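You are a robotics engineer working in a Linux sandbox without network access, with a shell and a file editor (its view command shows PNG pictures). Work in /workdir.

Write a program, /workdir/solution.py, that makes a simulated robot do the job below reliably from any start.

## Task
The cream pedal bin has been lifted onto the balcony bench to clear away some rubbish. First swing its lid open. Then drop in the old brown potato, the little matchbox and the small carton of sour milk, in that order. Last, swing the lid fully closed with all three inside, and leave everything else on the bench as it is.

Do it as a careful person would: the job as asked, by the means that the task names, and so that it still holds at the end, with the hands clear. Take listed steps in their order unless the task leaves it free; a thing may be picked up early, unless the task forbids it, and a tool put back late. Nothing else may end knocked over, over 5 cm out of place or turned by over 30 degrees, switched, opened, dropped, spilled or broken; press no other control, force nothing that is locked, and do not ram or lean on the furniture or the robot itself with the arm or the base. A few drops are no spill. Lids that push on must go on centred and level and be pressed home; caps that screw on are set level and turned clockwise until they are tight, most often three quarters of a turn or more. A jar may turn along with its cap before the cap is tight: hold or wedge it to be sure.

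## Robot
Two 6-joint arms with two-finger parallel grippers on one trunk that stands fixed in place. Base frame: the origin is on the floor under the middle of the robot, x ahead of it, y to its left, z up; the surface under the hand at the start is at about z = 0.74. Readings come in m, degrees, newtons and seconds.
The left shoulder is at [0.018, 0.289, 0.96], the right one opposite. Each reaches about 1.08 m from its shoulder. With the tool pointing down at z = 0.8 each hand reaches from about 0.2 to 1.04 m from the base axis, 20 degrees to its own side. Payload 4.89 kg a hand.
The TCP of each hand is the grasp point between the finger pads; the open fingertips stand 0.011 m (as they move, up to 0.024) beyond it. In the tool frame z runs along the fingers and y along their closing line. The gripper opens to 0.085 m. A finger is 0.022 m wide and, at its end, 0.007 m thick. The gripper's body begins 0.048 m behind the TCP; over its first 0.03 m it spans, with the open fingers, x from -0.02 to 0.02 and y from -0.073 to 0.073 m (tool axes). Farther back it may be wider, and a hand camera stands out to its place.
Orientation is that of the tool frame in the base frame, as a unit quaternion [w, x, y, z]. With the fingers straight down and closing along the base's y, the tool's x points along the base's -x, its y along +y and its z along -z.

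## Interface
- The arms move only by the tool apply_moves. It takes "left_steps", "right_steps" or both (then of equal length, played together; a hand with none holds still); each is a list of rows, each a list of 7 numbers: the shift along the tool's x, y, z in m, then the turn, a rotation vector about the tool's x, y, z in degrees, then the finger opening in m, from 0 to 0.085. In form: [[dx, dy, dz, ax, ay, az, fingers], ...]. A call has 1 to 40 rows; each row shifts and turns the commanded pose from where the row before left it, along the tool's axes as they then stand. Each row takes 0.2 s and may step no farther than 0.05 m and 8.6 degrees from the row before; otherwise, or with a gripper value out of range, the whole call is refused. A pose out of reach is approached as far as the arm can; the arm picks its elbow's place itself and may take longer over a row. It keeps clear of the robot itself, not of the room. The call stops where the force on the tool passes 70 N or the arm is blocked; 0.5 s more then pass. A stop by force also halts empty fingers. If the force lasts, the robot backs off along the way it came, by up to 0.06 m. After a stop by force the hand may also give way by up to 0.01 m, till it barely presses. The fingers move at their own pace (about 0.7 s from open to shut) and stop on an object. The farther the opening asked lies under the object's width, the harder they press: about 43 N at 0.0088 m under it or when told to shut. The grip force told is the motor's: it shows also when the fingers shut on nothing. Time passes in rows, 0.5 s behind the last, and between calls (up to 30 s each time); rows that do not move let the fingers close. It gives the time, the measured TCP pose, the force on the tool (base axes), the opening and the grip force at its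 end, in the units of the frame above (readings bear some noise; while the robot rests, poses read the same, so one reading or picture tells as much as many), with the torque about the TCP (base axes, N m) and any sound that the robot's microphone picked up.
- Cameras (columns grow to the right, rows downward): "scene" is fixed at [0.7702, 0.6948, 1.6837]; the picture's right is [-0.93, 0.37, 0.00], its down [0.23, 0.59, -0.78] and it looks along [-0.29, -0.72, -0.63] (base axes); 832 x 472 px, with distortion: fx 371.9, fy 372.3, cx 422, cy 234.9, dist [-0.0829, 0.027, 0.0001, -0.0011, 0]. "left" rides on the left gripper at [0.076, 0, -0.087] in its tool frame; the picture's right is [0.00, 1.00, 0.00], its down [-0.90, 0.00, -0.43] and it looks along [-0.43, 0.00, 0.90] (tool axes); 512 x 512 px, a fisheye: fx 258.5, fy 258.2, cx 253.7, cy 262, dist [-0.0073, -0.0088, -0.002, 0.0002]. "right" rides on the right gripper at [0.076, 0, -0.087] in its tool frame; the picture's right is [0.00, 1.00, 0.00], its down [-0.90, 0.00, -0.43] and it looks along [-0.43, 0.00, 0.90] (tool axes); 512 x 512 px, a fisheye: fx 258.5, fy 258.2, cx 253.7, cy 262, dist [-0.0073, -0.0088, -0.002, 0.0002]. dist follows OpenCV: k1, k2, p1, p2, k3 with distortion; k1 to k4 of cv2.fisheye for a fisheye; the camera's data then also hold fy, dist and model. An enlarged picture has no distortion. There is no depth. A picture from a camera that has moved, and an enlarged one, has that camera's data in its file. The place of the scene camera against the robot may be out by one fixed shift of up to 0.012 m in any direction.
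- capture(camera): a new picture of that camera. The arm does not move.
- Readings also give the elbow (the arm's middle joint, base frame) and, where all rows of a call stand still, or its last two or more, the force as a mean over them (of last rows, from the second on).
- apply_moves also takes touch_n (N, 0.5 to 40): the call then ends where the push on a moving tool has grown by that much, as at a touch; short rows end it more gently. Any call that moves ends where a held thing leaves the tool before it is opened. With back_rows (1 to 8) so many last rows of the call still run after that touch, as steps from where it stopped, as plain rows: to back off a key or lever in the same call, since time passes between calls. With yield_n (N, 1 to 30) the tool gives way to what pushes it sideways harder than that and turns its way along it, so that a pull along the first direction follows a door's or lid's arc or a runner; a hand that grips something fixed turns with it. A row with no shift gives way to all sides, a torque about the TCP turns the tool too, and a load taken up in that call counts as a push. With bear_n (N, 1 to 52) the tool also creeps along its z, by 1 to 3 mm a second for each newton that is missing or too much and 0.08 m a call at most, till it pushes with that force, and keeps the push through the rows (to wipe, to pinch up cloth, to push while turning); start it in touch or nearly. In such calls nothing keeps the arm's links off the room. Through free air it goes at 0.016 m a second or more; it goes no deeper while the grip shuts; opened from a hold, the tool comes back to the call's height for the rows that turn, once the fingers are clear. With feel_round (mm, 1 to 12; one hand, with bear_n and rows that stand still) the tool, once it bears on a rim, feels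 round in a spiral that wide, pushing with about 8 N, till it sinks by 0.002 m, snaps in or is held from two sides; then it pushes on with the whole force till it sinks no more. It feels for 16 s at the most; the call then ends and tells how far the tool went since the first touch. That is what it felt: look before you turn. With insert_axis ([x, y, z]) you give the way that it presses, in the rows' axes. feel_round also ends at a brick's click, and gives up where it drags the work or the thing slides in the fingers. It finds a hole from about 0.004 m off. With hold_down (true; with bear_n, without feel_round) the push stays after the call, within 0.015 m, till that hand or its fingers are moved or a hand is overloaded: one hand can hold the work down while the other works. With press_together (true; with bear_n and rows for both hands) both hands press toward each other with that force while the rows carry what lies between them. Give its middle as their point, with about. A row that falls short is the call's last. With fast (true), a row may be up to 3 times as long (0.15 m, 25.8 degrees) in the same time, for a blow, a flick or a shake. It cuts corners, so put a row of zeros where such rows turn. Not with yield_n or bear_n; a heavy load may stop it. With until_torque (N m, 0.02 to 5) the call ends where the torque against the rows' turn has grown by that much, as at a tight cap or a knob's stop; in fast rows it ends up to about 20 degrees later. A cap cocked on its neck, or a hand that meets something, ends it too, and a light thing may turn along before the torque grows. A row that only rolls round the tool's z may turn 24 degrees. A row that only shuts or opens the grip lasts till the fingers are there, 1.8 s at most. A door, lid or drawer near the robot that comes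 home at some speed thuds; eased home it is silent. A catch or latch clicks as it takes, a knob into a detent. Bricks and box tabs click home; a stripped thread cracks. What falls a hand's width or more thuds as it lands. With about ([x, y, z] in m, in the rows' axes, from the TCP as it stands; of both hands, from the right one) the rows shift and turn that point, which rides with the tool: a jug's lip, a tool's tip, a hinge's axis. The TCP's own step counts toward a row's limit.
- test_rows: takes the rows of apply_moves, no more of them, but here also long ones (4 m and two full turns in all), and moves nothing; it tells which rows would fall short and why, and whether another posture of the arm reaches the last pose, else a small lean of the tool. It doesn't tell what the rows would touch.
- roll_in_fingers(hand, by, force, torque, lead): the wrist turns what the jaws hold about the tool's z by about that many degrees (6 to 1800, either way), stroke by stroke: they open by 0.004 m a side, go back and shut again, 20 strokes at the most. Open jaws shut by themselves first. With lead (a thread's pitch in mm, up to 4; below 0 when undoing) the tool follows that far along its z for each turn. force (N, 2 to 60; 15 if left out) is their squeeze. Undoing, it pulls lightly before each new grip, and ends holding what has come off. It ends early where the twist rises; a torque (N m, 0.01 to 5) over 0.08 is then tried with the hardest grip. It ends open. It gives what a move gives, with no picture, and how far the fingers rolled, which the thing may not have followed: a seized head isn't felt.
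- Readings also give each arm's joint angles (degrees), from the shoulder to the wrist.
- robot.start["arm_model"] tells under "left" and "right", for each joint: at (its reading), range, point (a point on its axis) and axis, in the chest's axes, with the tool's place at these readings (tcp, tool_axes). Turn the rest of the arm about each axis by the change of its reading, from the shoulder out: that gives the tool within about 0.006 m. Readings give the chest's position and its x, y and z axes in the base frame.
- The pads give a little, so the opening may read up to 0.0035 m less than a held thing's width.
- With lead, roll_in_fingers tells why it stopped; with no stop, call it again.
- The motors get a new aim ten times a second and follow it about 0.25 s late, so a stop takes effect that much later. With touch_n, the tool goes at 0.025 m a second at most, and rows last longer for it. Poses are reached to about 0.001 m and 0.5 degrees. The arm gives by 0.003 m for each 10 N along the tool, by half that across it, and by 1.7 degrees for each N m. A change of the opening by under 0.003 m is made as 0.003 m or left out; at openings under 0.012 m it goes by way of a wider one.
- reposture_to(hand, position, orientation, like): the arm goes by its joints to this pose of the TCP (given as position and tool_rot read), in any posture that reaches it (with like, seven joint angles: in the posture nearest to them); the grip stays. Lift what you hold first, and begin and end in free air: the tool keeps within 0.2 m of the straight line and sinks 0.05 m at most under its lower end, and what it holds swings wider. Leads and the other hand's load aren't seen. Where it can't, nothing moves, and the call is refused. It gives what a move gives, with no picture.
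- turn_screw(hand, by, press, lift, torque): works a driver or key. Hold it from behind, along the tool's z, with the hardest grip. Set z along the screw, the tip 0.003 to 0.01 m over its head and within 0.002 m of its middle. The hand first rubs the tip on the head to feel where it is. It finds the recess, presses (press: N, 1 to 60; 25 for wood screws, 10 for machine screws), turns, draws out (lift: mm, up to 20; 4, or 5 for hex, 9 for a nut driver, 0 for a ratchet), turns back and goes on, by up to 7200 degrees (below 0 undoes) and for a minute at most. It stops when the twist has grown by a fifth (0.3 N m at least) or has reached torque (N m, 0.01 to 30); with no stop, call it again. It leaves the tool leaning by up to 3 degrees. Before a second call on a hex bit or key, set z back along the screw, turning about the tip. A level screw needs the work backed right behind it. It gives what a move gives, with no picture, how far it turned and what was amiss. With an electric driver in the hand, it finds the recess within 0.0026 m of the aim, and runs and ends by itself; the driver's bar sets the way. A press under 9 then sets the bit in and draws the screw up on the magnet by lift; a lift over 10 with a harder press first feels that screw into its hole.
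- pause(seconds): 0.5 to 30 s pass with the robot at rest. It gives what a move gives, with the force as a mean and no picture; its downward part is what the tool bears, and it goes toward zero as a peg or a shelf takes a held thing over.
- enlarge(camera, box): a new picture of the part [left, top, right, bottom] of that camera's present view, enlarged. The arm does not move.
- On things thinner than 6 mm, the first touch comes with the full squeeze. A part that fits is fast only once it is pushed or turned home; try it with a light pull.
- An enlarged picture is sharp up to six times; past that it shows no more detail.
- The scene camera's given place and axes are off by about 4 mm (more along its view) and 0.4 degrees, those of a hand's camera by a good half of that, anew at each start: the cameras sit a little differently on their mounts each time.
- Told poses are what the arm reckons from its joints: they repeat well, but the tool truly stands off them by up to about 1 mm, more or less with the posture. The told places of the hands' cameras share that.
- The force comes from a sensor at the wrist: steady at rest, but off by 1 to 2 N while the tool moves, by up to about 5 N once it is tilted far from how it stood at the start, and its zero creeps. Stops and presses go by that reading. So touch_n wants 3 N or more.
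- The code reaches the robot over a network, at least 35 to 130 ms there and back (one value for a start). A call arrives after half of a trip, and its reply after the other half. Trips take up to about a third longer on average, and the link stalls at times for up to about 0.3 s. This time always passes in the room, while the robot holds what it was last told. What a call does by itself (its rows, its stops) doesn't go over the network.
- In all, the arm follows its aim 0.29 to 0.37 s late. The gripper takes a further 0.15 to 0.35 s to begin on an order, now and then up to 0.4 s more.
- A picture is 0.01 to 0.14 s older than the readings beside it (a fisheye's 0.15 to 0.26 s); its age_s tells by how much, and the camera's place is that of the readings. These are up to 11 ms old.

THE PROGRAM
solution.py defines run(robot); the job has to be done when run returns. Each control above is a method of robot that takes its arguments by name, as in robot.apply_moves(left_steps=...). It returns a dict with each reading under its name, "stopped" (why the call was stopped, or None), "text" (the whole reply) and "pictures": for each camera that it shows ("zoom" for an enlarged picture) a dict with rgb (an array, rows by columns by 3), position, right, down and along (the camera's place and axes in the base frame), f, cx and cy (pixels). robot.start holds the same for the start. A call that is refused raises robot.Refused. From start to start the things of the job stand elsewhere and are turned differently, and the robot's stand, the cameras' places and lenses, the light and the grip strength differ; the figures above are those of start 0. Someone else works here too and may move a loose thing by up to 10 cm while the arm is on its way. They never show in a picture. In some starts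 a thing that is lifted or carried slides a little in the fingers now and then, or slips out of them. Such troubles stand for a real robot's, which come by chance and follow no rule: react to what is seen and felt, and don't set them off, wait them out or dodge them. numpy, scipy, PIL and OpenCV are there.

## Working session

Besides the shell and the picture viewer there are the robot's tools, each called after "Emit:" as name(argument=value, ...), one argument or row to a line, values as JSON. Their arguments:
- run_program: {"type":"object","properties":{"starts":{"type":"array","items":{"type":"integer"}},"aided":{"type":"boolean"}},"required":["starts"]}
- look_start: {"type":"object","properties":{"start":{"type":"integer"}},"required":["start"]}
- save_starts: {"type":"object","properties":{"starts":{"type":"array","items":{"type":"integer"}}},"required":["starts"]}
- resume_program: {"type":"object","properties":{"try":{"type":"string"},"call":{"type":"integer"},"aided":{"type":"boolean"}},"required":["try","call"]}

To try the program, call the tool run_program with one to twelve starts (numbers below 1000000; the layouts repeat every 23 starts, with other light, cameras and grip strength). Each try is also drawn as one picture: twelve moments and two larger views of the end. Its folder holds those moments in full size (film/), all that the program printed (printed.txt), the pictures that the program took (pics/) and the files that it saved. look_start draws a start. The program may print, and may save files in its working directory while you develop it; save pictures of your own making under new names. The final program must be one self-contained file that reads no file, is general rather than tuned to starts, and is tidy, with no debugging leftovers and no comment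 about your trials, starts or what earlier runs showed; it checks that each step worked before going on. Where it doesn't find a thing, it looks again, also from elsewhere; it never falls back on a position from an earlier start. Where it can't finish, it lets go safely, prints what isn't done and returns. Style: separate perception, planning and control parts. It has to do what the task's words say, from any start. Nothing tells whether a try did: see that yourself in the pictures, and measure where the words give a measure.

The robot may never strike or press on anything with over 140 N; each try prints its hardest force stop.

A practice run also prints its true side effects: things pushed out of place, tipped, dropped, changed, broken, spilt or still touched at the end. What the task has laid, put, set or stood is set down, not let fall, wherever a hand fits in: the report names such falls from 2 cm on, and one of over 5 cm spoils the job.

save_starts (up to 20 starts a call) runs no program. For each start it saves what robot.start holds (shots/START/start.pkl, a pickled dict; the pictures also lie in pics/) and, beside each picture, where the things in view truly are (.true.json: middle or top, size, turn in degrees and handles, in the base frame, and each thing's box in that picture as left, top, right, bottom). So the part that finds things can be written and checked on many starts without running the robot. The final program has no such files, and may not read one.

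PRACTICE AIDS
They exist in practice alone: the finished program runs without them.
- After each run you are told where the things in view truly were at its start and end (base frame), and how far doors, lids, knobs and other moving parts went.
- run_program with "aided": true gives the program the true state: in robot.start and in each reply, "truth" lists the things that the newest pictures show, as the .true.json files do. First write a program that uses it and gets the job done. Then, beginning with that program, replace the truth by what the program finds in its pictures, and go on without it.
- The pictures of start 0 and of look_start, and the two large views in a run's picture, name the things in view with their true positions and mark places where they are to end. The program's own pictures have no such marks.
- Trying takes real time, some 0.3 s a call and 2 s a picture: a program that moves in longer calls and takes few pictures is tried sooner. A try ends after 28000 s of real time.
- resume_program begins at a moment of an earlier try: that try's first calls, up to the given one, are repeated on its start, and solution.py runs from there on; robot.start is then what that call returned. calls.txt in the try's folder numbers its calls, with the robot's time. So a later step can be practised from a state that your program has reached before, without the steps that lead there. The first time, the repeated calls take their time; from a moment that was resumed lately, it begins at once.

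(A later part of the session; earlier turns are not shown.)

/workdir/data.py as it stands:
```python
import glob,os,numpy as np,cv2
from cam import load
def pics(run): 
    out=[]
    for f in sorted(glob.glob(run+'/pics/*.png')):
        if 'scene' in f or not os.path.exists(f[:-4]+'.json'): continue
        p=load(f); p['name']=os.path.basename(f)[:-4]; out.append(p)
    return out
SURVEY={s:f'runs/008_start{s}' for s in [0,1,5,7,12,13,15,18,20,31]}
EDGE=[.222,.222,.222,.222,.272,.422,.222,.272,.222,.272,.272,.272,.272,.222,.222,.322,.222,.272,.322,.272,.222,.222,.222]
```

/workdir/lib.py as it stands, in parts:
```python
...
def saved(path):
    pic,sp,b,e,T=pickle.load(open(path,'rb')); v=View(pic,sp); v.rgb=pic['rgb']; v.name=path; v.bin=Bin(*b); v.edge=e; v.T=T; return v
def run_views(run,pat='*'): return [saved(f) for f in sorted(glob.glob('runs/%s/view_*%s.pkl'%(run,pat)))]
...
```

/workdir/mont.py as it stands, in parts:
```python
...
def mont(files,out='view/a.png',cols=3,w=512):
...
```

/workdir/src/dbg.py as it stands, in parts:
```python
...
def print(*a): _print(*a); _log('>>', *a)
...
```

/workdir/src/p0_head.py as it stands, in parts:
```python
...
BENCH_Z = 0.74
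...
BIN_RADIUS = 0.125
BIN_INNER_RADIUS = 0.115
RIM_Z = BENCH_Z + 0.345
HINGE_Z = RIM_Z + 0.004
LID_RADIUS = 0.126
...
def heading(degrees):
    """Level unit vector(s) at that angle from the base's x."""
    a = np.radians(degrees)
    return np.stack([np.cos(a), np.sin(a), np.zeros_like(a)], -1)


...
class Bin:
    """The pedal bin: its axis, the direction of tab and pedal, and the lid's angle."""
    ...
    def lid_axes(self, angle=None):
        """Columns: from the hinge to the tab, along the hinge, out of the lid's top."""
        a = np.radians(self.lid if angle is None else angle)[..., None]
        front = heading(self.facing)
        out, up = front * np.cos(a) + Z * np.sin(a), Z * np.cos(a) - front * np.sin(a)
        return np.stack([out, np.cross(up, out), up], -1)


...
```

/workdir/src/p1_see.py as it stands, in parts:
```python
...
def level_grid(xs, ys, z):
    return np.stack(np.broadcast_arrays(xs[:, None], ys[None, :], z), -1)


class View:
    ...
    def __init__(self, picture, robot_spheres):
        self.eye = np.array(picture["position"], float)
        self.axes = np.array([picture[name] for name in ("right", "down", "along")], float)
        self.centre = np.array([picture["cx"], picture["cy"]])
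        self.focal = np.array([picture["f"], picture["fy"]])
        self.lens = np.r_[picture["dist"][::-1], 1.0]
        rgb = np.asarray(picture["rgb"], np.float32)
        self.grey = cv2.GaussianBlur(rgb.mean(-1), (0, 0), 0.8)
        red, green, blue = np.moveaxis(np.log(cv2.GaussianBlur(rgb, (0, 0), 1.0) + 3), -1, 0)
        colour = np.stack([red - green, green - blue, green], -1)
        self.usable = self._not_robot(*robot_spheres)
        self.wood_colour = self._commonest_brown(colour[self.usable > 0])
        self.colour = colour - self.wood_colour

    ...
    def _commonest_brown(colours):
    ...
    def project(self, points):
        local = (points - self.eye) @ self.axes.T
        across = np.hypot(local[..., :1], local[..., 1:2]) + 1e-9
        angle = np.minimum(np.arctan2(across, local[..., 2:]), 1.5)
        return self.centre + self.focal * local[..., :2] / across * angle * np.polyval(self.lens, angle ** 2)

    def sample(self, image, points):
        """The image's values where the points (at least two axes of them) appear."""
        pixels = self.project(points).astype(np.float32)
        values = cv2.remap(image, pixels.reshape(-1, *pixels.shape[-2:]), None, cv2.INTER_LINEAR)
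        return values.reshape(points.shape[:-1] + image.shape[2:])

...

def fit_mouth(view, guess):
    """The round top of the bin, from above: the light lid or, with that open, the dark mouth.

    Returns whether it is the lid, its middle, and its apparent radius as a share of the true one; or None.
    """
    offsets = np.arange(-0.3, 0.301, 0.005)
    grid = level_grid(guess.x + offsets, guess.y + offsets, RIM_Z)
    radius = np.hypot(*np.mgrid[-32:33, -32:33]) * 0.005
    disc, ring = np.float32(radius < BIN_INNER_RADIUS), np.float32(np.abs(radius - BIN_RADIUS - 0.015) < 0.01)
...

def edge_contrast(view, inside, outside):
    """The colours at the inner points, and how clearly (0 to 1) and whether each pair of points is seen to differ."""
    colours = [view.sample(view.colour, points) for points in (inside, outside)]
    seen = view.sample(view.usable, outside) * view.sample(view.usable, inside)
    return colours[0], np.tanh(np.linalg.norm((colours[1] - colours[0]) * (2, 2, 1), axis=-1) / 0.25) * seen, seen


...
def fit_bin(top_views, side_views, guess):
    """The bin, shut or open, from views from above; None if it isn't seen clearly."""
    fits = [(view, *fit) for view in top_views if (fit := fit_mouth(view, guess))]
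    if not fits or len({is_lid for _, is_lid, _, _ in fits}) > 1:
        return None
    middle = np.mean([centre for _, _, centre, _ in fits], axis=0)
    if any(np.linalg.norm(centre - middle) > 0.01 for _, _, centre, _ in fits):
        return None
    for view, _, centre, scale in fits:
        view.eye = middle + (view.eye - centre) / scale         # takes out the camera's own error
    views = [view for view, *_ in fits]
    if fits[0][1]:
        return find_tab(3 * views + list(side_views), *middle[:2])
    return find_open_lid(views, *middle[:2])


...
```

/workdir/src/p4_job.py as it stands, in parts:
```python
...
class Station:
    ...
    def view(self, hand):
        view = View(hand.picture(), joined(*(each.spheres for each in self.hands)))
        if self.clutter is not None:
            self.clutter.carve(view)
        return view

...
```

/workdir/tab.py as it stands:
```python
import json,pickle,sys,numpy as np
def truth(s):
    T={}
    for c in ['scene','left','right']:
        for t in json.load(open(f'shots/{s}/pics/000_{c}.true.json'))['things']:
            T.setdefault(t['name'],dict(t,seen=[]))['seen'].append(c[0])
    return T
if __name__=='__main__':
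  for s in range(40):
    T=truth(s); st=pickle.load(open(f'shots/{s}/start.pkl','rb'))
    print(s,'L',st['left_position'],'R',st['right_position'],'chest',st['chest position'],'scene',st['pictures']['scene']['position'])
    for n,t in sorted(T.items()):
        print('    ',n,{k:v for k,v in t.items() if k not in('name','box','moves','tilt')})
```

```bash
cd /workdir && cat lib.py t19.py t18.py t17.py sumlog.sh; ls runs
```

```text
import numpy as np, cv2, glob, pickle, json, time
exec(open('src/p0_head.py').read()+open('src/p1_see.py').read()+open('src/p2_plan.py').read())
import cam
from data import pics, SURVEY, EDGE
from tab import truth
from mont import mont
def tool_of(p):
    C=np.array([p['right'],p['down'],p['along']]).T
    c=np.array([[0,1,0],[-0.903,0,-0.4297],[-0.4297,0,0.903]]).T
    R=C@c.T; return np.array(p['position'])-R@CAMERA_ON_TOOL,R
def spheres_of(side,st,pose,opening=.085):
    arm=Kinematics(side,st); q=arm.joints(*pose)
    hand=placed(np.vstack([gripper_spheres(opening),finger_spheres(opening)]),*pose)
    return joined(*arm.links(q),hand) if np.isfinite(q).all() else hand
def start_views(s):
    st=cam.start(s); P={k:st['pictures'][k] for k in ('left','right')}
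    sp=joined(*[spheres_of(k,st,tool_of(P[k])) for k in P]); out=[]
    for k in P: v=View(P[k],sp); v.rgb=P[k]['rgb']; v.name=k; out.append(v)
    return out
def survey_views(s):
    st=cam.start(s); out=start_views(s)
    for p in pics(SURVEY[s])[2:]:
        side=p['name'].split('_')[1]; o='left' if side=='right' else 'right'
        sp=joined(spheres_of(side,st,tool_of(p)),spheres_of(o,st,(np.array([.36,.62 if o=='left' else -.62,1.25]),tool_axes(-Z,-X))))
        v=View(p,sp); v.rgb=p['rgb']; v.name=p['name']; out.append(v)
    return out
def true_bin(s):
    b=truth(s)['pedal bin']; return Bin(*b['centre'][:2],b['yaw']-90)
def overlay(v,m):
    im=v.rgb[...,::-1].astype(np.float32)*(0.35+0.65*v.usable[...,None])
    im[...,0]+=m*v.usable*150; return np.clip(im,0,255).astype(np.uint8)
def saved(path):
    pic,sp,b,e,T=pickle.load(open(path,'rb')); v=View(pic,sp); v.rgb=pic['rgb']; v.name=path; v.bin=Bin(*b); v.edge=e; v.T=T; return v
def run_views(run,pat='*'): return [saved(f) for f in sorted(glob.glob('runs/%s/view_*%s.pkl'%(run,pat)))]
def world(run,upto):
    """clutter and bin as they were at that call"""
    s=int(run.split('start')[1]); V=[v for v in run_views(run) if int(v.name.split('view_')[1][:3])<=upto]
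    C=Clutter(start_views(s)+V[:7],V[0].bin,V[0].edge)
    for v in V[7:]: C.carve(v)
    return C,V
def planner_for(side,C,B,standing=(),taken=(),shrink=0.):
    st=cam.start(0); o='left' if side=='right' else 'right'
    return Planner(Kinematics(side,st),C.edge,B,C.distance_function(B,standing,taken,shrink),spheres_of(o,st,(np.array([.36,.62 if o=='left' else -.62,1.25]),tool_axes(-Z,-X))))
def hmap(C,B):
    h=C.heights(B); im=cv2.applyColorMap(np.uint8(np.clip(h*6+30*(h>0),0,255)),cv2.COLORMAP_TURBO); im[h==0]=0
    im=cv2.resize(im,None,fx=4,fy=4,interpolation=cv2.INTER_NEAREST)
    c=(np.array([B.y,B.x])-C.corner[[1,0]])/.01*4+2; cv2.circle(im,tuple(int(a) for a in c),50,(255,255,255),1)
    return im[::-1,::-1].copy()
from lib import *
import lib
SC=[]
exec(open("src/p1_see.py").read().split("def find_open_lid")[1].split("def fit_bin")[0].join(["def find_open_lid",""]).replace("    return Bin(x, y, facing, min","    SC.append(score)\n    return Bin(x, y, facing, min"),lib.__dict__); lib.SC=SC
import sys
for run in sorted(glob.glob('runs/%s'%sys.argv[1])):
    V=run_views(run[5:],'measure_bin'); out=[]; prev=None
    for a,b in zip(V[::2],V[1::2]):
        l=b.T['pedal bin lid']['now']
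        if l<5: continue
        B=fit_bin([a,b],[],a.bin)
        c=bin_contents([a,b],B or a.bin)
        n=lambda p,c: int(ndimage.binary_opening((c>1.8)&(c>1.4*ndimage.maximum_filter(p,5)),np.ones((3,3))).sum())
        out.append('%.2f'%SC[-1]+('' if prev is None else ' +%d/-%d'%(n(prev,c),n(c,prev)))); prev=c
        c1,c2=(bin_contents([v],B or a.bin) for v in (a,b)); out[-1]+='(%d)'%max(n(c1,c2),n(c2,c1))
    print(run[5:],' | '.join(out))
from t16 import *
R={k:[] for k in N}; Fa={k:[] for k in N}
t0=time.time()
for f in sorted(glob.glob('runs/01[1-9]*/view_*pick_up.pkl')):
    v=saved(f); k,t=target(v)
    it=Item(k,np.array(t['centre'])+(.004,-.003,0),t['yaw']-(12 if k.rounded else -3),k.rests[0])
    r=follow_item(it,v,v.bin,v.edge); R[k].append((round(float(r.match),2) if r else 0,round(1e3*np.linalg.norm(r.centre-t['centre'])) if r else -1,f[5:25]))
    for a in (0,120,240):
        r=follow_item(replace(it,centre=it.centre+.04*heading(a)),v,v.bin,v.edge)
        if not r or np.linalg.norm(r.centre-t['centre'])>.012: print('moved',k.name,f[5:25],a,r and (r.match,r.centre-t['centre']))
    for o in N:
        if o is not k:
            r=follow_item(Item(o,np.r_[it.centre[:2],BENCH_Z+o.rests[0][2]/2],0,o.rests[0]),v,v.bin,v.edge)
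            if r and not (N[o] in v.T and np.linalg.norm(r.centre-v.T[N[o]]['centre'])<.03): Fa[o].append((round(float(r.match),2),k.name[:4] if np.linalg.norm((r.centre-it.centre)[:2])<.05 else r.centre.round(2).tolist()))
for k in N: print(k.name,sorted(R[k])[:4],'maxerr',max(r[1] for r in R[k]),'\n  false',sorted(Fa[k],key=lambda r:-r[0])[:6])
print(time.time()-t0)
# single-view true and false scores
from t16 import *
from multiprocessing import Pool
def one(f):
    v=saved(f); out=[]; k0=target(v)[0] if 'pick_up' in f else None
    for k,n in N.items():
        t=v.T.get(n)
        tv=[(v,tint_of(k,v))]
        for place in likely_places(k,tv,v.bin,v.edge):
            c=[match_item(Item(k,np.r_[place,BENCH_Z+size[2]/2],0.,size),np.arange(0,180,15),tv,v.bin,v.edge,.003,.025) for size in k.rests]
            b=max(c,key=lambda it:it.match+.08*(it.size==k.rests[0]))
            if b.match<.4: continue
            b=match_item(b,b.yaw+np.arange(-12,13,3),tv,v.bin,v.edge,.001,.005)
            near=[m for m in N.values() if m in v.T and np.linalg.norm((b.centre-v.T[m]['centre'])[:2])<.05]
            out.append((k.name,k is k0,near[0] if near else None,float(b.match),float(np.linalg.norm(b.centre-t['centre'])) if t else 9,f,b.centre.round(3).tolist(),b.size==k.rests[0],float(np.linalg.norm(b.centre-v.eye))))
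    return out
if __name__=='__main__':
    F=sorted(glob.glob('runs/01[1-9]*/view_*pick_up.pkl')+glob.glob('runs/0[2-9]*/view_*pick_up.pkl'))
    R=sum(Pool(6).map(one,F),[]); pickle.dump(R,open('/tmp/r17.pkl','wb'))
    for k,n in N.items():
        best={}
        for r in R:
            if r[0]==k.name and r[1] and r[2]==n and r[3]>best.get(r[5],(0,0,0,0))[3]: best[r[5]]=r
        T=sorted(best.values(),key=lambda r:r[3])
        print(k.name,'true',len(T),[(round(r[3],2),round(1e3*r[4]),r[5][5:25]) for r in T[:4]],'maxerr',max(round(1e3*r[4]) for r in T))
        Fa=sorted([r for r in R if r[0]==k.name and r[2] is None],key=lambda r:-r[3])
        print('   false',[(round(r[3],2),r[6][:2],r[7],round(r[8],2),r[5][5:25]) for r in Fa[:5]])
        Fa=sorted([r for r in R if r[0]==k.name and r[2] not in (None,n)],key=lambda r:-r[3])
        print('   other item',[(round(r[3],2),r[2]) for r in Fa[:4]])
#!/bin/bash
# prints only the notable lines of a batch
for d in runs/$1_start*; do echo "== ${d#runs/} $(grep -c Grasp $d/log.txt) grasps $(grep cpu $d/log.txt)"; grep -E "MOVED|REJECT|NO WAY|>>|stopped|False|bin . None|tuple" $d/log.txt | grep -v ">> Done" | cut -c1-${2:-190}; done
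003_start2
004_start2
005_start0
005_start13
005_start14
006_start0
006_start1
006_start12
006_start13
006_start15
006_start17
006_start18
006_start20
006_start22
006_start31
006_start5
006_start7
007_start0
007_start1
007_start12
007_start13
007_start15
007_start18
007_start20
007_start31
007_start5
007_start7
008_start0
008_start1
008_start12
008_start13
008_start15
008_start18
008_start20
008_start31
008_start5
008_start7
009_start2
010_start2
011_start2
011_start3
011_start4
011_start6
012_start0
012_start1
012_start10
012_start11
012_start12
012_start13
012_start14
012_start3
012_start5
012_start7
012_start8
012_start9
```

```bash
cd /workdir && cat t16.py && cat > t20.py <<'EOF'
from lib import *
import sys
for run in sorted(glob.glob('runs/01[12]*')):
    V=run_views(run[5:])
    W=np.array([v.wood_colour for v in V]); m=np.median(W,0)
    bad=[(v.name.split('view_')[1][:-4],v.wood_colour.round(2).tolist()) for v in V if abs(v.wood_colour[2]-m[2])>.6 or np.abs(v.wood_colour[:2]-m[:2]).max()>.07]
    print(run[5:],m.round(2),W[:,2].min().round(2),W[:,2].max().round(2),[(a,[round(c,2) for c in b]) for a,b in bad][:6],len(bad))
EOF
python3 t20.py
```

```text
from lib import *
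import sys
N={POTATO:'potato',MATCHBOX:'matches box',CARTON:'milk box'}
def target(v):
    """the item that the camera looks at"""
    best=None
    for k,n in N.items():
        t=v.T.get(n)
        if t and t['centre'][2]<.8 and np.hypot(t['centre'][0]-v.bin.x,t['centre'][1]-v.bin.y)>.125:
            d=np.linalg.norm(np.array(t['centre'])-v.eye-.2*v.axes[2])
            if best is None or d<best[0]: best=(d,k,t)
    return best[1:]
def crop(v,im,c,r=None):
    r=r or (80 if sys.argv[1]=="milk" else 50)
    p=v.project(np.array(c)); return cv2.getRectSubPix(im,(2*r,2*r),(float(p[0]),float(p[1])))
if __name__=='__main__':
    ims=[]
    for f in sorted(glob.glob('runs/01[1-9]*/view_*pick_up.pkl')):
        v=saved(f); k,t=target(v)
        if k.name[:4]!=sys.argv[1]: continue
        if 'start9' in f and int(f.split('view_')[1][:3])>80: continue
        it=find_item(k,[v],v.bin,v.edge,least=0)
        a=crop(v,v.rgb[...,::-1].copy(),t["centre"]); b=cv2.cvtColor(crop(v,np.uint8(tint_of(k,v)*255),t['centre']),cv2.COLOR_GRAY2BGR)
        cv2.putText(b,'%.2f %d'%(it.match,1e3*np.linalg.norm(it.centre-t['centre'])),(2,14),0,.5,(0,0,255),1); ims.append(np.vstack([a,b]))
    mont(ims,cols=10,w=130)
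011_start2 [0.23 0.29 4.59] 4.13 4.71 [] 0
numpy/_core/fromnumeric.py:3860: RuntimeWarning: Mean of empty slice.
  return _methods._mean(a, axis=axis, dtype=dtype,
numpy/_core/_methods.py:144: RuntimeWarning: invalid value encountered in scalar divide
  ret = ret.dtype.type(ret / rcount)
Traceback (most recent call last):
  File "/workdir/t20.py", line 7, in <module>
    print(run[5:],m.round(2),W[:,2].min().round(2),W[:,2].max().round(2),[(a,[round(c,2) for c in b]) for a,b in bad][:6],len(bad))
                             ~^^^^^
IndexError: too many indices for array: array is 1-dimensional, but 2 were indexed
```

```bash
cd /workdir && sed -i 's/    W=np.array/    if not V: continue\n    W=np.array/' t20.py && sed -i 's/\[round(c,2) for c in b\]/[round(c,2) for c in b]/' t20.py && python3 t20.py
```

```text
011_start2 [0.23 0.29 4.59] 4.13 4.71 [] 0
011_start4 [0.28 0.33 4.52] 3.96 4.75 [] 0
011_start6 [0.31 0.36 4.33] 2.78 4.54 [('024_bin_has_moved', [0.34, 0.42, 3.69]), ('105_bin_has_moved', [0.23, 0.19, 2.78])] 2
012_start0 [0.28 0.33 4.36] 4.0 4.75 [] 0
012_start1 [0.27 0.34 4.45] 3.8 4.58 [('014_survey', [0.19, 0.31, 4.5]), ('022_measure_bin', [0.18, 0.32, 4.39]), ('025_bin_has_moved', [0.26, 0.41, 3.8]), ('038_measure_bin', [0.18, 0.31, 4.52]), ('057_measure_bin', [0.18, 0.32, 4.49]), ('078_measure_bin', [0.18, 0.32, 4.54])] 10
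012_start10 [0.22 0.29 4.6 ] 3.81 4.78 [('025_bin_has_moved', [0.27, 0.4, 3.88]), ('097_bin_has_moved', [0.28, 0.4, 3.81])] 2
012_start11 [0.3  0.32 4.47] 3.96 4.7 [] 0
012_start12 [0.26 0.34 4.37] 3.69 4.66 [('024_bin_has_moved', [0.3, 0.4, 3.69])] 1
012_start13 [0.24 0.27 4.35] 3.63 4.72 [('023_bin_has_moved', [0.32, 0.32, 3.63])] 1
012_start14 [0.31 0.42 4.53] 3.28 4.69 [('064_bin_has_moved', [0.17, 0.27, 3.28])] 1
012_start3 [0.3  0.35 4.75] 4.37 5.08 [('010_survey', [0.25, 0.27, 4.61]), ('061_survey', [0.25, 0.27, 4.69]), ('104_bin_has_moved', [0.22, 0.35, 5.08])] 3
012_start5 [0.3  0.39 4.34] 3.61 4.67 [('023_bin_has_moved', [0.34, 0.45, 3.61]), ('041_bin_has_moved', [0.26, 0.32, 4.61]), ('082_bin_has_moved', [0.25, 0.31, 4.67])] 3
012_start7 [0.33 0.42 3.95] 2.66 4.45 [('053_measure_bin', [0.28, 0.33, 3.84]), ('067_measure_bin', [0.25, 0.3, 3.43]), ('069_measure_bin', [0.24, 0.28, 2.66])] 3
012_start8 [0.27 0.32 4.47] 4.21 4.83 [] 0
012_start9 [0.31 0.37 4.48] 4.23 4.66 [('024_bin_has_moved', [0.29, 0.28, 4.28])] 1
```

```bash
cd /workdir && python3 - <<'EOF'
s=open('src/p1_see.py').read()
s=s.replace("self._commonest_brown(colour[self.usable > 0])","self._commonest_brown(colour[(self.usable > 0) & (green > 3.4)])")
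open('src/p1_see.py','w').write(s)
EOF
python3 t20.py | cut -c1-260; python3 t19.py '01[12]*'
```

```text
011_start2 [0.23 0.29 4.59] 4.13 4.71 [] 0
011_start4 [0.28 0.33 4.52] 3.97 4.75 [] 0
011_start6 [0.31 0.36 4.33] 3.71 4.54 [('024_bin_has_moved', [0.33, 0.43, 3.71]), ('105_bin_has_moved', [0.32, 0.22, 3.82])] 2
012_start0 [0.28 0.33 4.36] 4.01 4.75 [] 0
012_start1 [0.27 0.34 4.45] 3.8 4.58 [('014_survey', [0.19, 0.31, 4.5]), ('022_measure_bin', [0.18, 0.32, 4.39]), ('025_bin_has_moved', [0.26, 0.41, 3.8]), ('038_measure_bin', [0.18, 0.31, 4.52]), ('057_measure_bin', [0.18, 0.32, 4.49]), ('078_measure_bin', [0
012_start10 [0.22 0.29 4.6 ] 3.82 4.78 [('025_bin_has_moved', [0.27, 0.4, 3.88]), ('097_bin_has_moved', [0.28, 0.4, 3.82])] 2
012_start11 [0.3  0.33 4.46] 3.98 4.7 [] 0
012_start12 [0.26 0.34 4.37] 3.72 4.66 [('024_bin_has_moved', [0.3, 0.4, 3.72])] 1
012_start13 [0.24 0.27 4.35] 3.66 4.72 [('023_bin_has_moved', [0.32, 0.33, 3.66])] 1
012_start14 [0.31 0.43 4.53] 4.24 4.69 [] 0
012_start3 [0.3  0.35 4.75] 4.37 5.08 [('010_survey', [0.25, 0.27, 4.61]), ('061_survey', [0.25, 0.27, 4.69]), ('104_bin_has_moved', [0.22, 0.35, 5.08])] 3
012_start5 [0.3  0.39 4.34] 3.62 4.67 [('023_bin_has_moved', [0.34, 0.45, 3.62]), ('041_bin_has_moved', [0.26, 0.32, 4.61]), ('082_bin_has_moved', [0.25, 0.31, 4.67])] 3
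012_start7 [0.34 0.43 3.97] 3.76 4.45 [('008_survey', [0.31, 0.36, 4.22]), ('036_pick_up', [0.31, 0.36, 4.41])] 2
012_start8 [0.27 0.32 4.47] 4.21 4.83 [] 0
012_start9 [0.31 0.37 4.48] 4.25 4.66 [('024_bin_has_moved', [0.29, 0.28, 4.28])] 1
011_start2 0.61(0) | 0.63 +971/-0(17) | 0.63 +487/-0(46) | 0.64 +2069/-631(402)
011_start3 
011_start4 0.70(0) | 0.70 +1008/-0(0) | 0.69 +306/-0(0) | 0.66 +1624/-721(0)
011_start6 0.78(0) | 0.75 +1040/-0(144) | 0.79 +689/-0(100) | 0.79 +739/-0(27)
012_start0 0.83(0) | 0.80 +936/-0(120) | 0.81 +576/-0(231) | 0.71 +1590/-504(427)
012_start1 0.79(9) | 0.78 +744/-0(153) | 0.42 +667/-87(218) | 0.39 +1246/-940(135) | 0.73 +110/-0(205)
012_start10 0.79(0) | 0.75 +1027/-0(137) | 0.79 +259/-20(248) | 0.80 +1812/-134(100)
012_start11 0.58(0) | 0.59 +975/-0(268) | 0.59 +204/-0(43)
012_start12 0.62(0) | 0.62 +984/-0(85) | 0.68 +453/-0(280) | 0.63 +1886/-695(322)
012_start13 0.90(0) | 0.87 +1066/-0(0) | 0.88 +641/-0(0) | 0.87 +1137/-81(0)
012_start14 0.62(0) | 0.62 +1109/-0(0) | 0.62 +622/-0(0) | 0.62 +1092/-234(0)
012_start3 0.79(0) | 0.81 +978/-0(0) | 0.81 +602/-0(0) | 0.83 +1654/-464(0)
012_start5 0.66(68) | 0.67 +1019/-0(170) | 0.67 +471/-0(175) | 0.60 +1711/-561(253)
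012_start7 0.86(0) | 0.86 +915/-0(97) | 0.51 +685/-0(443) | 0.82 +1150/-618(568)
012_start8 0.70(0) | 0.69 +948/-0(122) | 0.69 +518/-0(0) | 0.69 +1335/-601(512) | 0.69 +25/-0(214) | 0.69 +0/-0(288) | 0.68 +0/-48(213) | 0.70 +0/-0(160) | 0.69 +0/-0(193)
012_start9 0.64(0) | 0.68 +920/-0(23) | 0.69 +365/-0(49)
```

```bash
cd /workdir && cat mont.py; cat > t21.py <<'EOF'
from lib import *
ims=[]
for run,idx in (('012_start1',(2,3,4)),('012_start7',(1,2))):
    V=run_views(run,'measure_bin')
    V=[v for v in V if v.T['pedal bin lid']['now']>5]
    for i in idx:
        a,b=V[2*i],V[2*i+1]
        B=fit_bin([a,b],[],a.bin); t=b.T['pedal bin']
        print(run,i,B,t['centre'],t['yaw']-90,b.T['pedal bin lid']['now'],a.name[-22:],[fit_mouth(v,a.bin) for v in (a,b)])
        for v in (a,b):
            im=v.rgb[...,::-1].copy()
            TB=Bin(*t['centre'][:2],t['yaw']-90,b.T['pedal bin lid']['now'])
            p=v.project(TB.hinge+(LID_RADIUS*X+LID_RADIUS*heading(np.arange(0,360,8.)))@TB.lid_axes().T)
            for q in p: cv2.circle(im,(int(q[0]),int(q[1])),1,(0,0,255),-1)
            ims.append(im)
mont(ims,cols=4,w=400)
EOF
python3 t21.py
```

```text
import sys,cv2,numpy as np,os
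def mont(files,out='view/a.png',cols=3,w=512):
    ims=[]
    for f in files:
        im=cv2.imread(f) if isinstance(f,str) else f
        im=cv2.resize(im,(w,int(im.shape[0]*w/im.shape[1])),interpolation=cv2.INTER_AREA if im.shape[1]>w else cv2.INTER_CUBIC)
        if isinstance(f,str): cv2.putText(im,os.path.basename(f),(5,15),0,.5,(0,255,255),1)
        ims.append(im)
    H=max(i.shape[0] for i in ims); ims=[np.pad(i,((0,H-i.shape[0]),(0,0),(0,0))) for i in ims]
    while len(ims)%cols: ims.append(np.zeros_like(ims[0]))
    cv2.imwrite(out,np.vstack([np.hstack(ims[i:i+cols]) for i in range(0,len(ims),cols)]))
if __name__=='__main__': mont(sys.argv[3:],cols=int(sys.argv[1]),w=int(sys.argv[2]))
012_start1 2 Bin(x=np.float64(0.6895524097909459), y=np.float64(0.034577183663727695), facing=np.float64(241.0), lid=94.0) [0.687, 0.03, 0.912] -118.0 91.6 ew_074_measure_bin.pkl [None, (np.False_, array([0.68464492, 0.03005014, 1.085     ]), np.float64(0.9503834980325632))]
012_start1 3 None [0.687, 0.03, 0.912] -118.0 91.6 ew_095_measure_bin.pkl [(np.False_, array([0.69544958, 0.03533809, 1.085     ]), np.float64(1.0348827409112535)), (np.False_, array([0.69575674, 0.03461844, 1.085     ]), np.float64(1.0209570529062393))]
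012_start1 4 Bin(x=np.float64(0.6863581591708938), y=np.float64(0.03420324844293274), facing=np.float64(241.5), lid=np.float64(93.0)) [0.687, 0.03, 0.912] -118.0 91.6 ew_102_measure_bin.pkl [None, None]
012_start7 1 Bin(x=np.float64(0.5356024338726013), y=np.float64(0.08783509008370394), facing=np.float64(11.0), lid=np.float64(93.0)) [0.537, 0.085, 0.912] 11.0 91.5 ew_050_measure_bin.pkl [(np.False_, array([0.53557629, 0.08785849, 1.085     ]), np.float64(1.0004279624645067)), None]
012_start7 2 Bin(x=np.float64(0.5334410055800692), y=np.float64(0.08543803791463389), facing=np.float64(10.5), lid=np.float64(90.0)) [0.537, 0.085, 0.912] 11.0 91.5 ew_067_measure_bin.pkl [(np.False_, array([0.53338687, 0.0854338 , 1.085     ]), np.float64(0.9994848665800744)), None]
```

View /workdir/view/a.png

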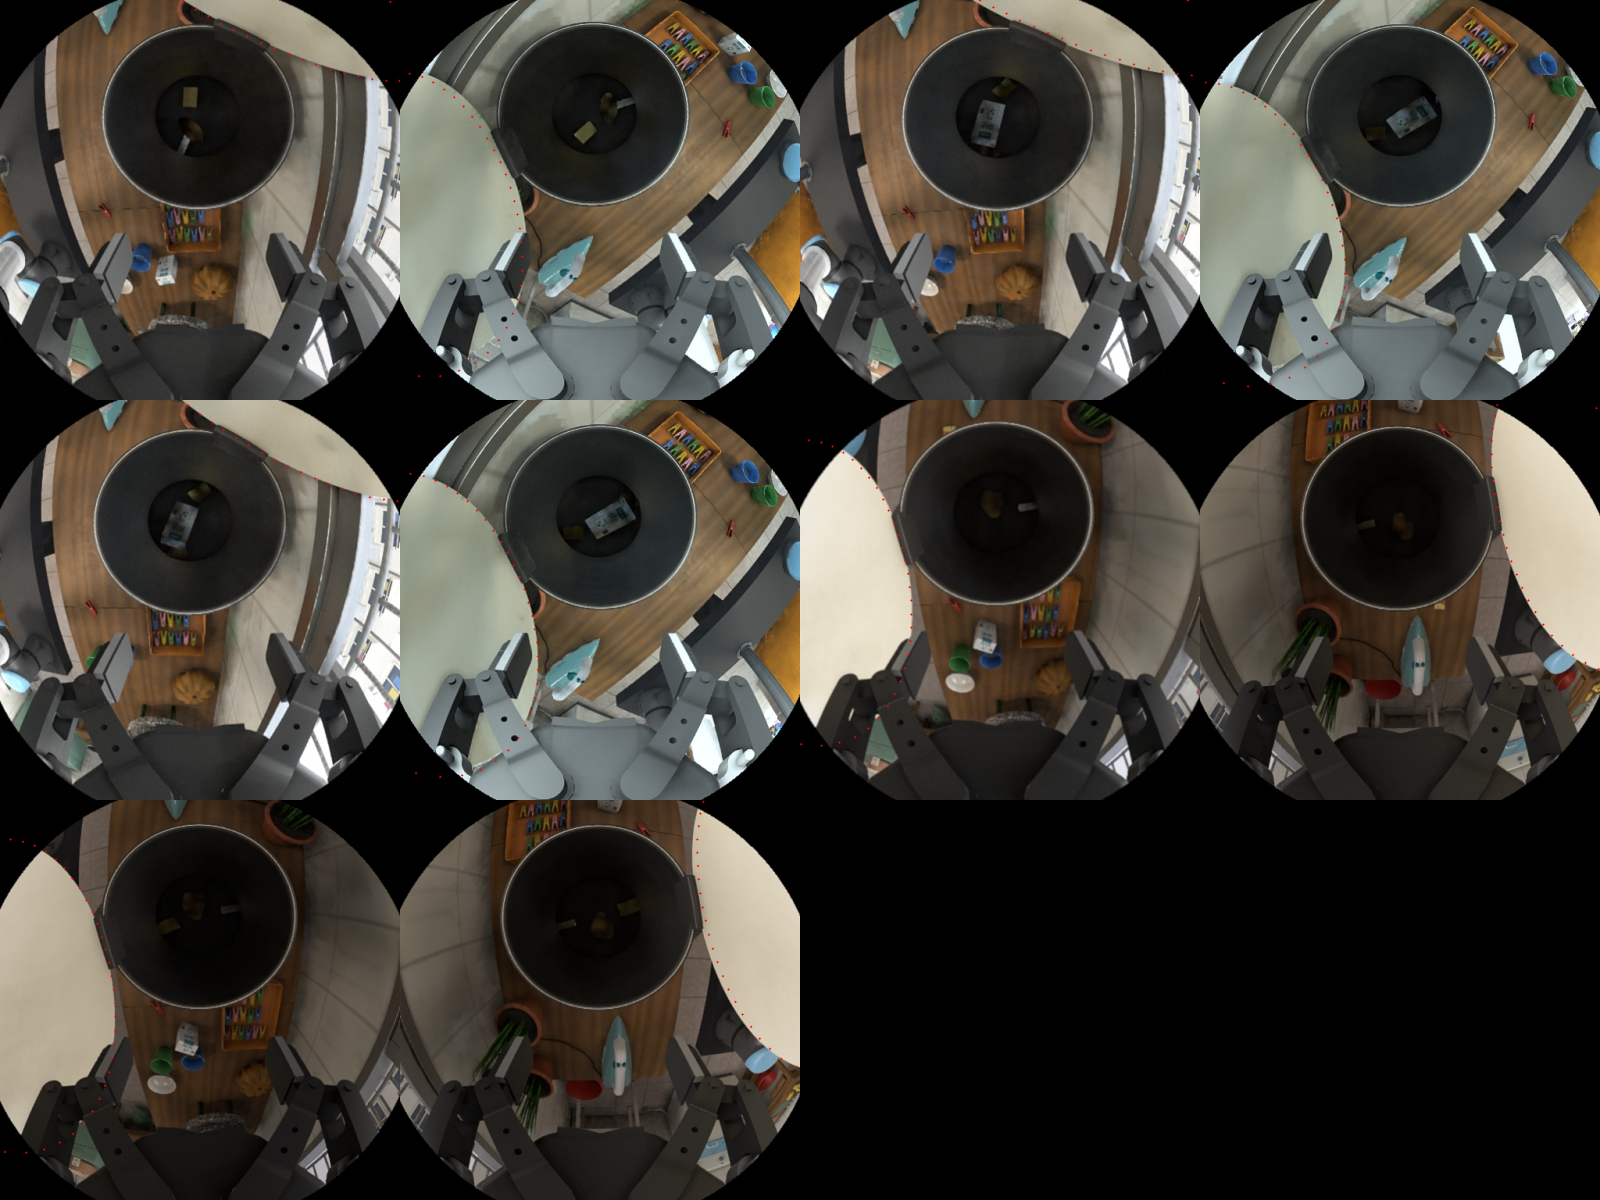

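```bash
cd /workdir && cat > t22.py <<'EOF'
from lib import *
import sys
R=[]
for run in sorted(glob.glob('runs/%s'%sys.argv[1])):
    out=[]
    for v in run_views(run[5:],sys.argv[2]):
        t=v.T['pedal bin']; l=v.T['pedal bin lid']['now']
        if sys.argv[2]!='measure_bin' and (l<5 or np.linalg.norm(v.eye[:2]-t['centre'][:2])>.16): continue
        f=fit_mouth(v,v.bin)
        out.append('None' if f is None else ('L' if f[0] else 'M')+'%.0f/%.0f'%(1e3*np.linalg.norm(f[1][:2]-t['centre'][:2]),1000*(f[2]-1)))
    print(run[5:],' '.join(out))
EOF
python3 t22.py '01[12]*' measure_bin
cat > t23.py <<'EOF'
from lib import *
ims=[]
for f in ('runs/012_start1/view_074_measure_bin.pkl','runs/012_start1/view_078_measure_bin.pkl','runs/012_start1/view_095_measure_bin.pkl','runs/012_start7/view_067_measure_bin.pkl','runs/012_start7/view_069_measure_bin.pkl'):
    v=saved(f); t=v.T['pedal bin']
    pts=np.r_[t['centre'][:2],RIM_Z]+heading(np.arange(0,360,.5))[None]*np.arange(.1,.145,.0003)[:,None,None]
    ims.append(np.uint8(np.sqrt(v.sample(v.grey,pts)/255)*255))
cv2.imwrite('view/a.png',np.vstack([np.pad(i,((2,2),(0,0)),constant_values=255) for i in ims]))
EOF
python3 t23.py
```

```text
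011_start2 L1/1 L2/2 M3/10 M2/-1 M2/-0 M2/-1 M1/1 M1/-0 M1/-0 M2/-1 L3/16 L2/2
011_start3 
011_start4 L2/11 L1/12 M3/-14 M2/10 M4/-12 M2/10 M2/9 M1/9 None M1/10 L2/12 L1/13
011_start6 L4/17 L6/12 M3/-5 M2/-3 M3/-4 None M4/9 M6/11 M2/-5 M2/-3 L3/11 L5/11
012_start0 L5/-4 L3/-3 M5/-2 M4/-1 M4/-2 M4/-1 M5/-1 M4/-0 M3/19 None L4/-2 L4/-3
012_start1 L5/5 L1/-12 M5/1 M2/-12 M3/3 M1/-11 M3/3 M8/41 M9/41 M7/29 M4/5 None L3/1 L1/-13
012_start10 L2/11 L2/11 M2/10 M2/11 M2/14 M2/13 M1/12 M2/10 M2/11 M2/11 L1/14 L1/12
012_start11 L2/-10 L0/-7 M1/-12 M0/-15 M2/-10 M0/-13 M1/-13 M0/-15
012_start12 L1/2 L2/6 None M2/-1 None M2/1 M1/-1 M2/-3 M1/-2 None L3/6 L3/4
012_start13 L3/12 L4/12 M3/9 M4/11 M3/10 M4/11 M2/15 M4/10 M3/10 M4/11 L3/12 L4/10
012_start14 L5/17 L2/13 M5/5 M1/9 M4/7 M2/8 M5/11 M2/8 M4/5 M1/12 L4/12 L2/8
012_start3 L3/-15 L1/-18 M2/-22 M1/-24 M3/-23 M1/-21 M3/-20 M1/-23 M2/-17 M2/-19 L2/-15 L1/-17
012_start5 L2/-2 L2/2 M2/-2 M2/0 M2/-2 M2/-2 M2/1 M2/-3 M2/-1 None L3/-10 L2/3
012_start7 L1/9 L2/11 M1/11 M2/12 M5/-3 M2/13 M1/11 M6/39 None M1/12 L1/9 L2/11
012_start8 L3/-6 L3/5 M3/6 M3/6 M3/4 M3/5 M3/8 M3/5 M3/6 M4/6 M3/7 M3/5 M3/7 M3/6 M3/7 M3/6 M3/6 M3/6 M3/6 M4/6
012_start9 L2/-18 L4/-19 M2/-16 None M3/-15 M4/-15 M2/-19 M4/-13
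```

View /workdir/view/a.png

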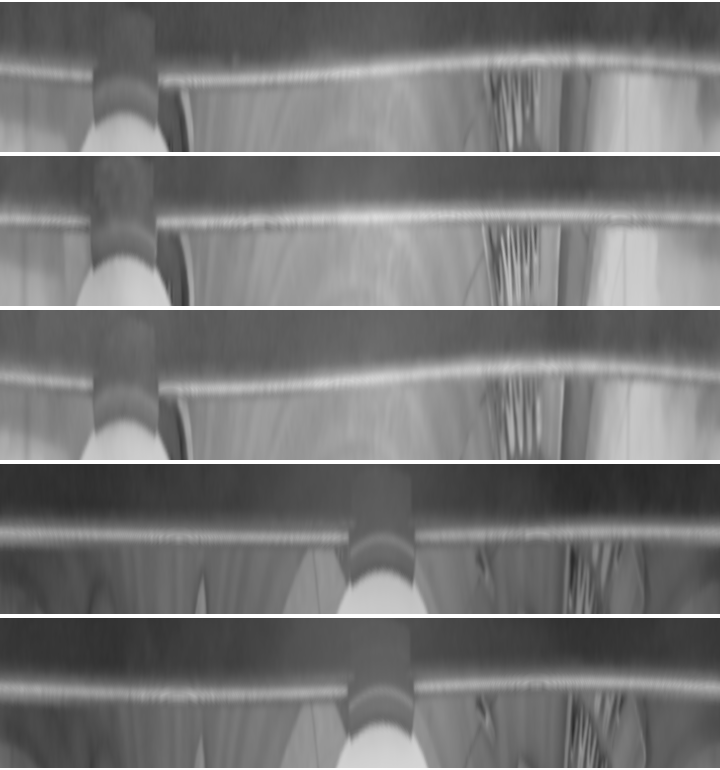

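```bash
cd /workdir && python3 - <<'EOF'
s=open('src/p1_see.py').read()
a=s.index("def fit_mouth"); b=s.index("def edge_contrast")
s=s[:a]+'''def spot_mouth(view, guess):
    """The round top of the bin, from above: whether it is the light lid or the dark mouth, and about where."""
    offsets = np.arange(-0.3, 0.301, 0.005)
    grid = level_grid(guess.x + offsets, guess.y + offsets, RIM_Z)
    radius = np.hypot(*np.mgrid[-32:33, -32:33]) * 0.005
    disc, ring = np.float32(radius < BIN_INNER_RADIUS), np.float32(np.abs(radius - BIN_RADIUS - 0.015) < 0.01)
    light = view.sample(view.colour[..., 2] * view.usable, grid)
    contrast = cv2.matchTemplate(light, disc / disc.sum() - ring / ring.sum(), cv2.TM_CCORR)
    i, j = np.unravel_index(np.argmax(np.abs(contrast)), contrast.shape)
    return contrast[i, j] > 0, grid[32 + i, 32 + j, :2]


def fit_mouth(view, is_lid, near, reach=0.04):
    """The outline of the shut lid or of the open mouth, within `reach` of that x, y.

    Returns its middle and its apparent radius as a share of the true one; None if no such circle shows.
    """
    true_radius, z = (LID_RADIUS, HINGE_Z + 0.005) if is_lid else (BIN_INNER_RADIUS + 0.003, RIM_Z)
    outward = heading(np.arange(0, 360, 3.0))
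    shifts = np.arange(-reach, reach, 0.002)
    middles = level_grid(near[0] + shifts, near[1] + shifts, z).reshape(-1, 3)
    rising = np.sqrt(view.grey) * (-1 if is_lid else 1)
    inner, outer = (view.sample(rising, middles[:, None] + outward * (true_radius + step)) for step in (-0.003, 0.002))
    circle = np.r_[middles[np.argmax(np.tanh(outer - inner).clip(0).sum(1)), :2], true_radius]
    for width in (0.006, 0.003):
        points = np.r_[circle[:2], z] + outward[:, None] * (circle[2] + np.arange(-width, width, 0.0005))[:, None]
        slope = ndimage.gaussian_filter1d(view.sample(rising, points), 1.5, axis=1, order=1, mode="nearest")
        clear = (view.sample(view.usable, points).min(1) > 0.5) & (slope.max(1) > 0.06)
        if clear.mean() < 0.4:
            return None
        outline = points[np.arange(len(points)), slope.argmax(1)][clear, :2]
        fit = optimize.least_squares(lambda c: np.linalg.norm(outline - c[:2], axis=1) - c[2], circle,
                                     loss="cauchy", f_scale=0.0006)
        circle = fit.x
    if np.sum(np.abs(fit.fun) < 0.0008) < 0.4 * len(outward) or abs(circle[2] - true_radius) > 0.005:
        return None
    return np.r_[circle[:2], z], circle[2] / true_radius


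'''+s[b:]
s=s.replace('''    fits = [(view, *fit) for view in top_views if (fit := fit_mouth(view, guess))]
''','''    spots = [(view, *spot_mouth(view, guess)) for view in top_views]
    fits = [(view, is_lid, *fit) for view, is_lid, near in spots if (fit := fit_mouth(view, is_lid, near))]
''')
open('src/p1_see.py','w').write(s)
s=open('t22.py').read()
s=s.replace("f=fit_mouth(v,v.bin)","L,near=spot_mouth(v,v.bin) if sys.argv[2]=='measure_bin' else (False,v.bin.foot+(.03,-.04,0)); f=fit_mouth(v,L,near,.04 if sys.argv[2]=='measure_bin' else .11); f=f and (L,*f)")
open('t22.py','w').write(s)
EOF
time python3 t22.py '01[12]*' measure_bin; time python3 t22.py '01[12]*' bin_has_moved
```

```text
011_start2 L1/1 L2/1 M2/10 M2/-1 M1/0 M2/-1 M1/1 M2/-0 M1/0 M2/-1 L3/16 L2/1
011_start3 
011_start4 L2/11 L1/12 M3/-13 M2/10 M4/-12 M2/11 M2/9 M1/9 M2/9 M1/10 L2/11 L2/12
011_start6 L4/17 L6/12 M3/-4 M2/-3 M3/-3 M1/-5 M4/9 M6/12 M2/-4 M2/-3 L3/11 L5/11
012_start0 L5/-4 L3/-3 M5/-2 M4/-0 M4/-2 M4/-0 M5/-1 M4/-0 M4/-2 M4/-2 L4/-2 L4/-3
012_start1 L5/5 L1/-12 M5/1 M2/-12 M3/4 M1/-11 M3/2 M1/-10 M4/3 M2/-10 M4/5 M2/-8 L3/1 L1/-13
012_start10 L2/11 L2/11 M2/11 M2/11 M2/14 M2/13 M1/12 M2/10 M2/11 M2/11 L1/13 L1/11
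012_start11 L2/-10 L0/-7 M1/-12 M0/-14 M2/-9 M0/-13 M1/-13 M0/-15
012_start12 L1/2 L2/5 M1/1 M2/-1 M1/0 M2/1 M1/-0 M2/-2 M1/-1 M2/-1 L3/6 L3/4
012_start13 L3/12 L4/12 M3/10 M4/11 M3/10 M4/12 M2/15 M4/11 M3/11 M4/11 L3/12 L4/9
012_start14 L5/17 L2/13 M5/5 M1/10 M4/7 M2/8 M5/12 M1/8 M4/5 M1/12 L4/12 L2/8
012_start3 L3/-15 L1/-18 M2/-21 M1/-23 M3/-23 M2/-21 M3/-20 M1/-19 M2/-17 M2/-19 L2/-16 L1/-17
012_start5 L2/-2 L2/2 M2/-2 M2/1 M2/-2 M2/-2 M2/1 M3/-3 M3/-1 M2/-3 L3/-11 L2/2
012_start7 L1/9 L2/10 M1/11 M2/12 M5/-2 M2/12 M1/11 M2/11 M5/0 M1/12 L1/9 L2/10
012_start8 L3/-6 L3/5 M3/6 M3/6 M3/4 M3/5 M3/8 M3/5 M3/6 M4/6 M3/7 M3/5 M3/7 M3/7 M3/7 M3/6 M3/6 M3/6 M3/6 M3/6
012_start9 L2/-18 L4/-19 M2/-15 M4/-15 M3/-14 M4/-14 M2/-19 M4/-12
011_start2 M2/4 M2/4 M2/0
011_start3 
011_start4 M2/7 M2/13 M2/11
011_start6 M1/-4 M3/22 M2/-4
012_start0 M4/1 M4/-2 M4/-2
012_start1 M4/11 M3/9 M2/5
012_start10 M3/4 M1/18 M2/4
012_start11 M1/-8 M1/-16 M1/-15 M1/-13 M1/-13 M1/-13 M1/-15 M1/-15 M1/-15 M1/-11
012_start12 M2/0 M1/2 M0/0
012_start13 M3/24 M3/25 M3/-18
012_start14 M3/20 M1/21 M1/11 None
012_start3 M3/-10 M3/-21 M3/-2
012_start5 M2/2 M2/2 M2/-1
012_start7 M4/5 M2/17 M4/6
012_start8 M3/8 M3/9 M3/8
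012_start9 M2/11 M2/-17
real	0m22.454s
user	0m22.592s
sys	0m0.472s

real	0m29.289s
user	0m26.269s
sys	0m4.059s
```

```bash
cd /workdir && cat > t24.py <<'EOF'
from lib import *
def fork_views():
    out=[]
    for run in sorted(glob.glob('runs/01[1-9]*')):
        for v in run_views(run[5:],'bin_has_moved'):
            t=v.T['pedal bin']
            if v.bin.lid<5 or v.eye[2]>1.33 or np.linalg.norm(v.eye[:2]-t['centre'][:2])>.16: out.append(v)
    return out
if __name__=='__main__':
    ims=[]
    for v in fork_views():
        im=v.rgb[...,::-1].copy(); B=v.bin
        for pts in (B.hinge+(LID_RADIUS*X+LID_RADIUS*heading(np.arange(0,360,6.)))@B.lid_axes().T, B.foot+BIN_RADIUS*heading(np.arange(0,360,6.))+(RIM_Z-BENCH_Z)*Z):
            for q in v.project(pts): cv2.circle(im,(int(q[0]),int(q[1])),2,(0,0,255),-1)
        ims.append(im)
    print(len(ims)); mont(ims[:24],cols=6,w=260)
EOF
python3 t24.py
```

```text
27
```

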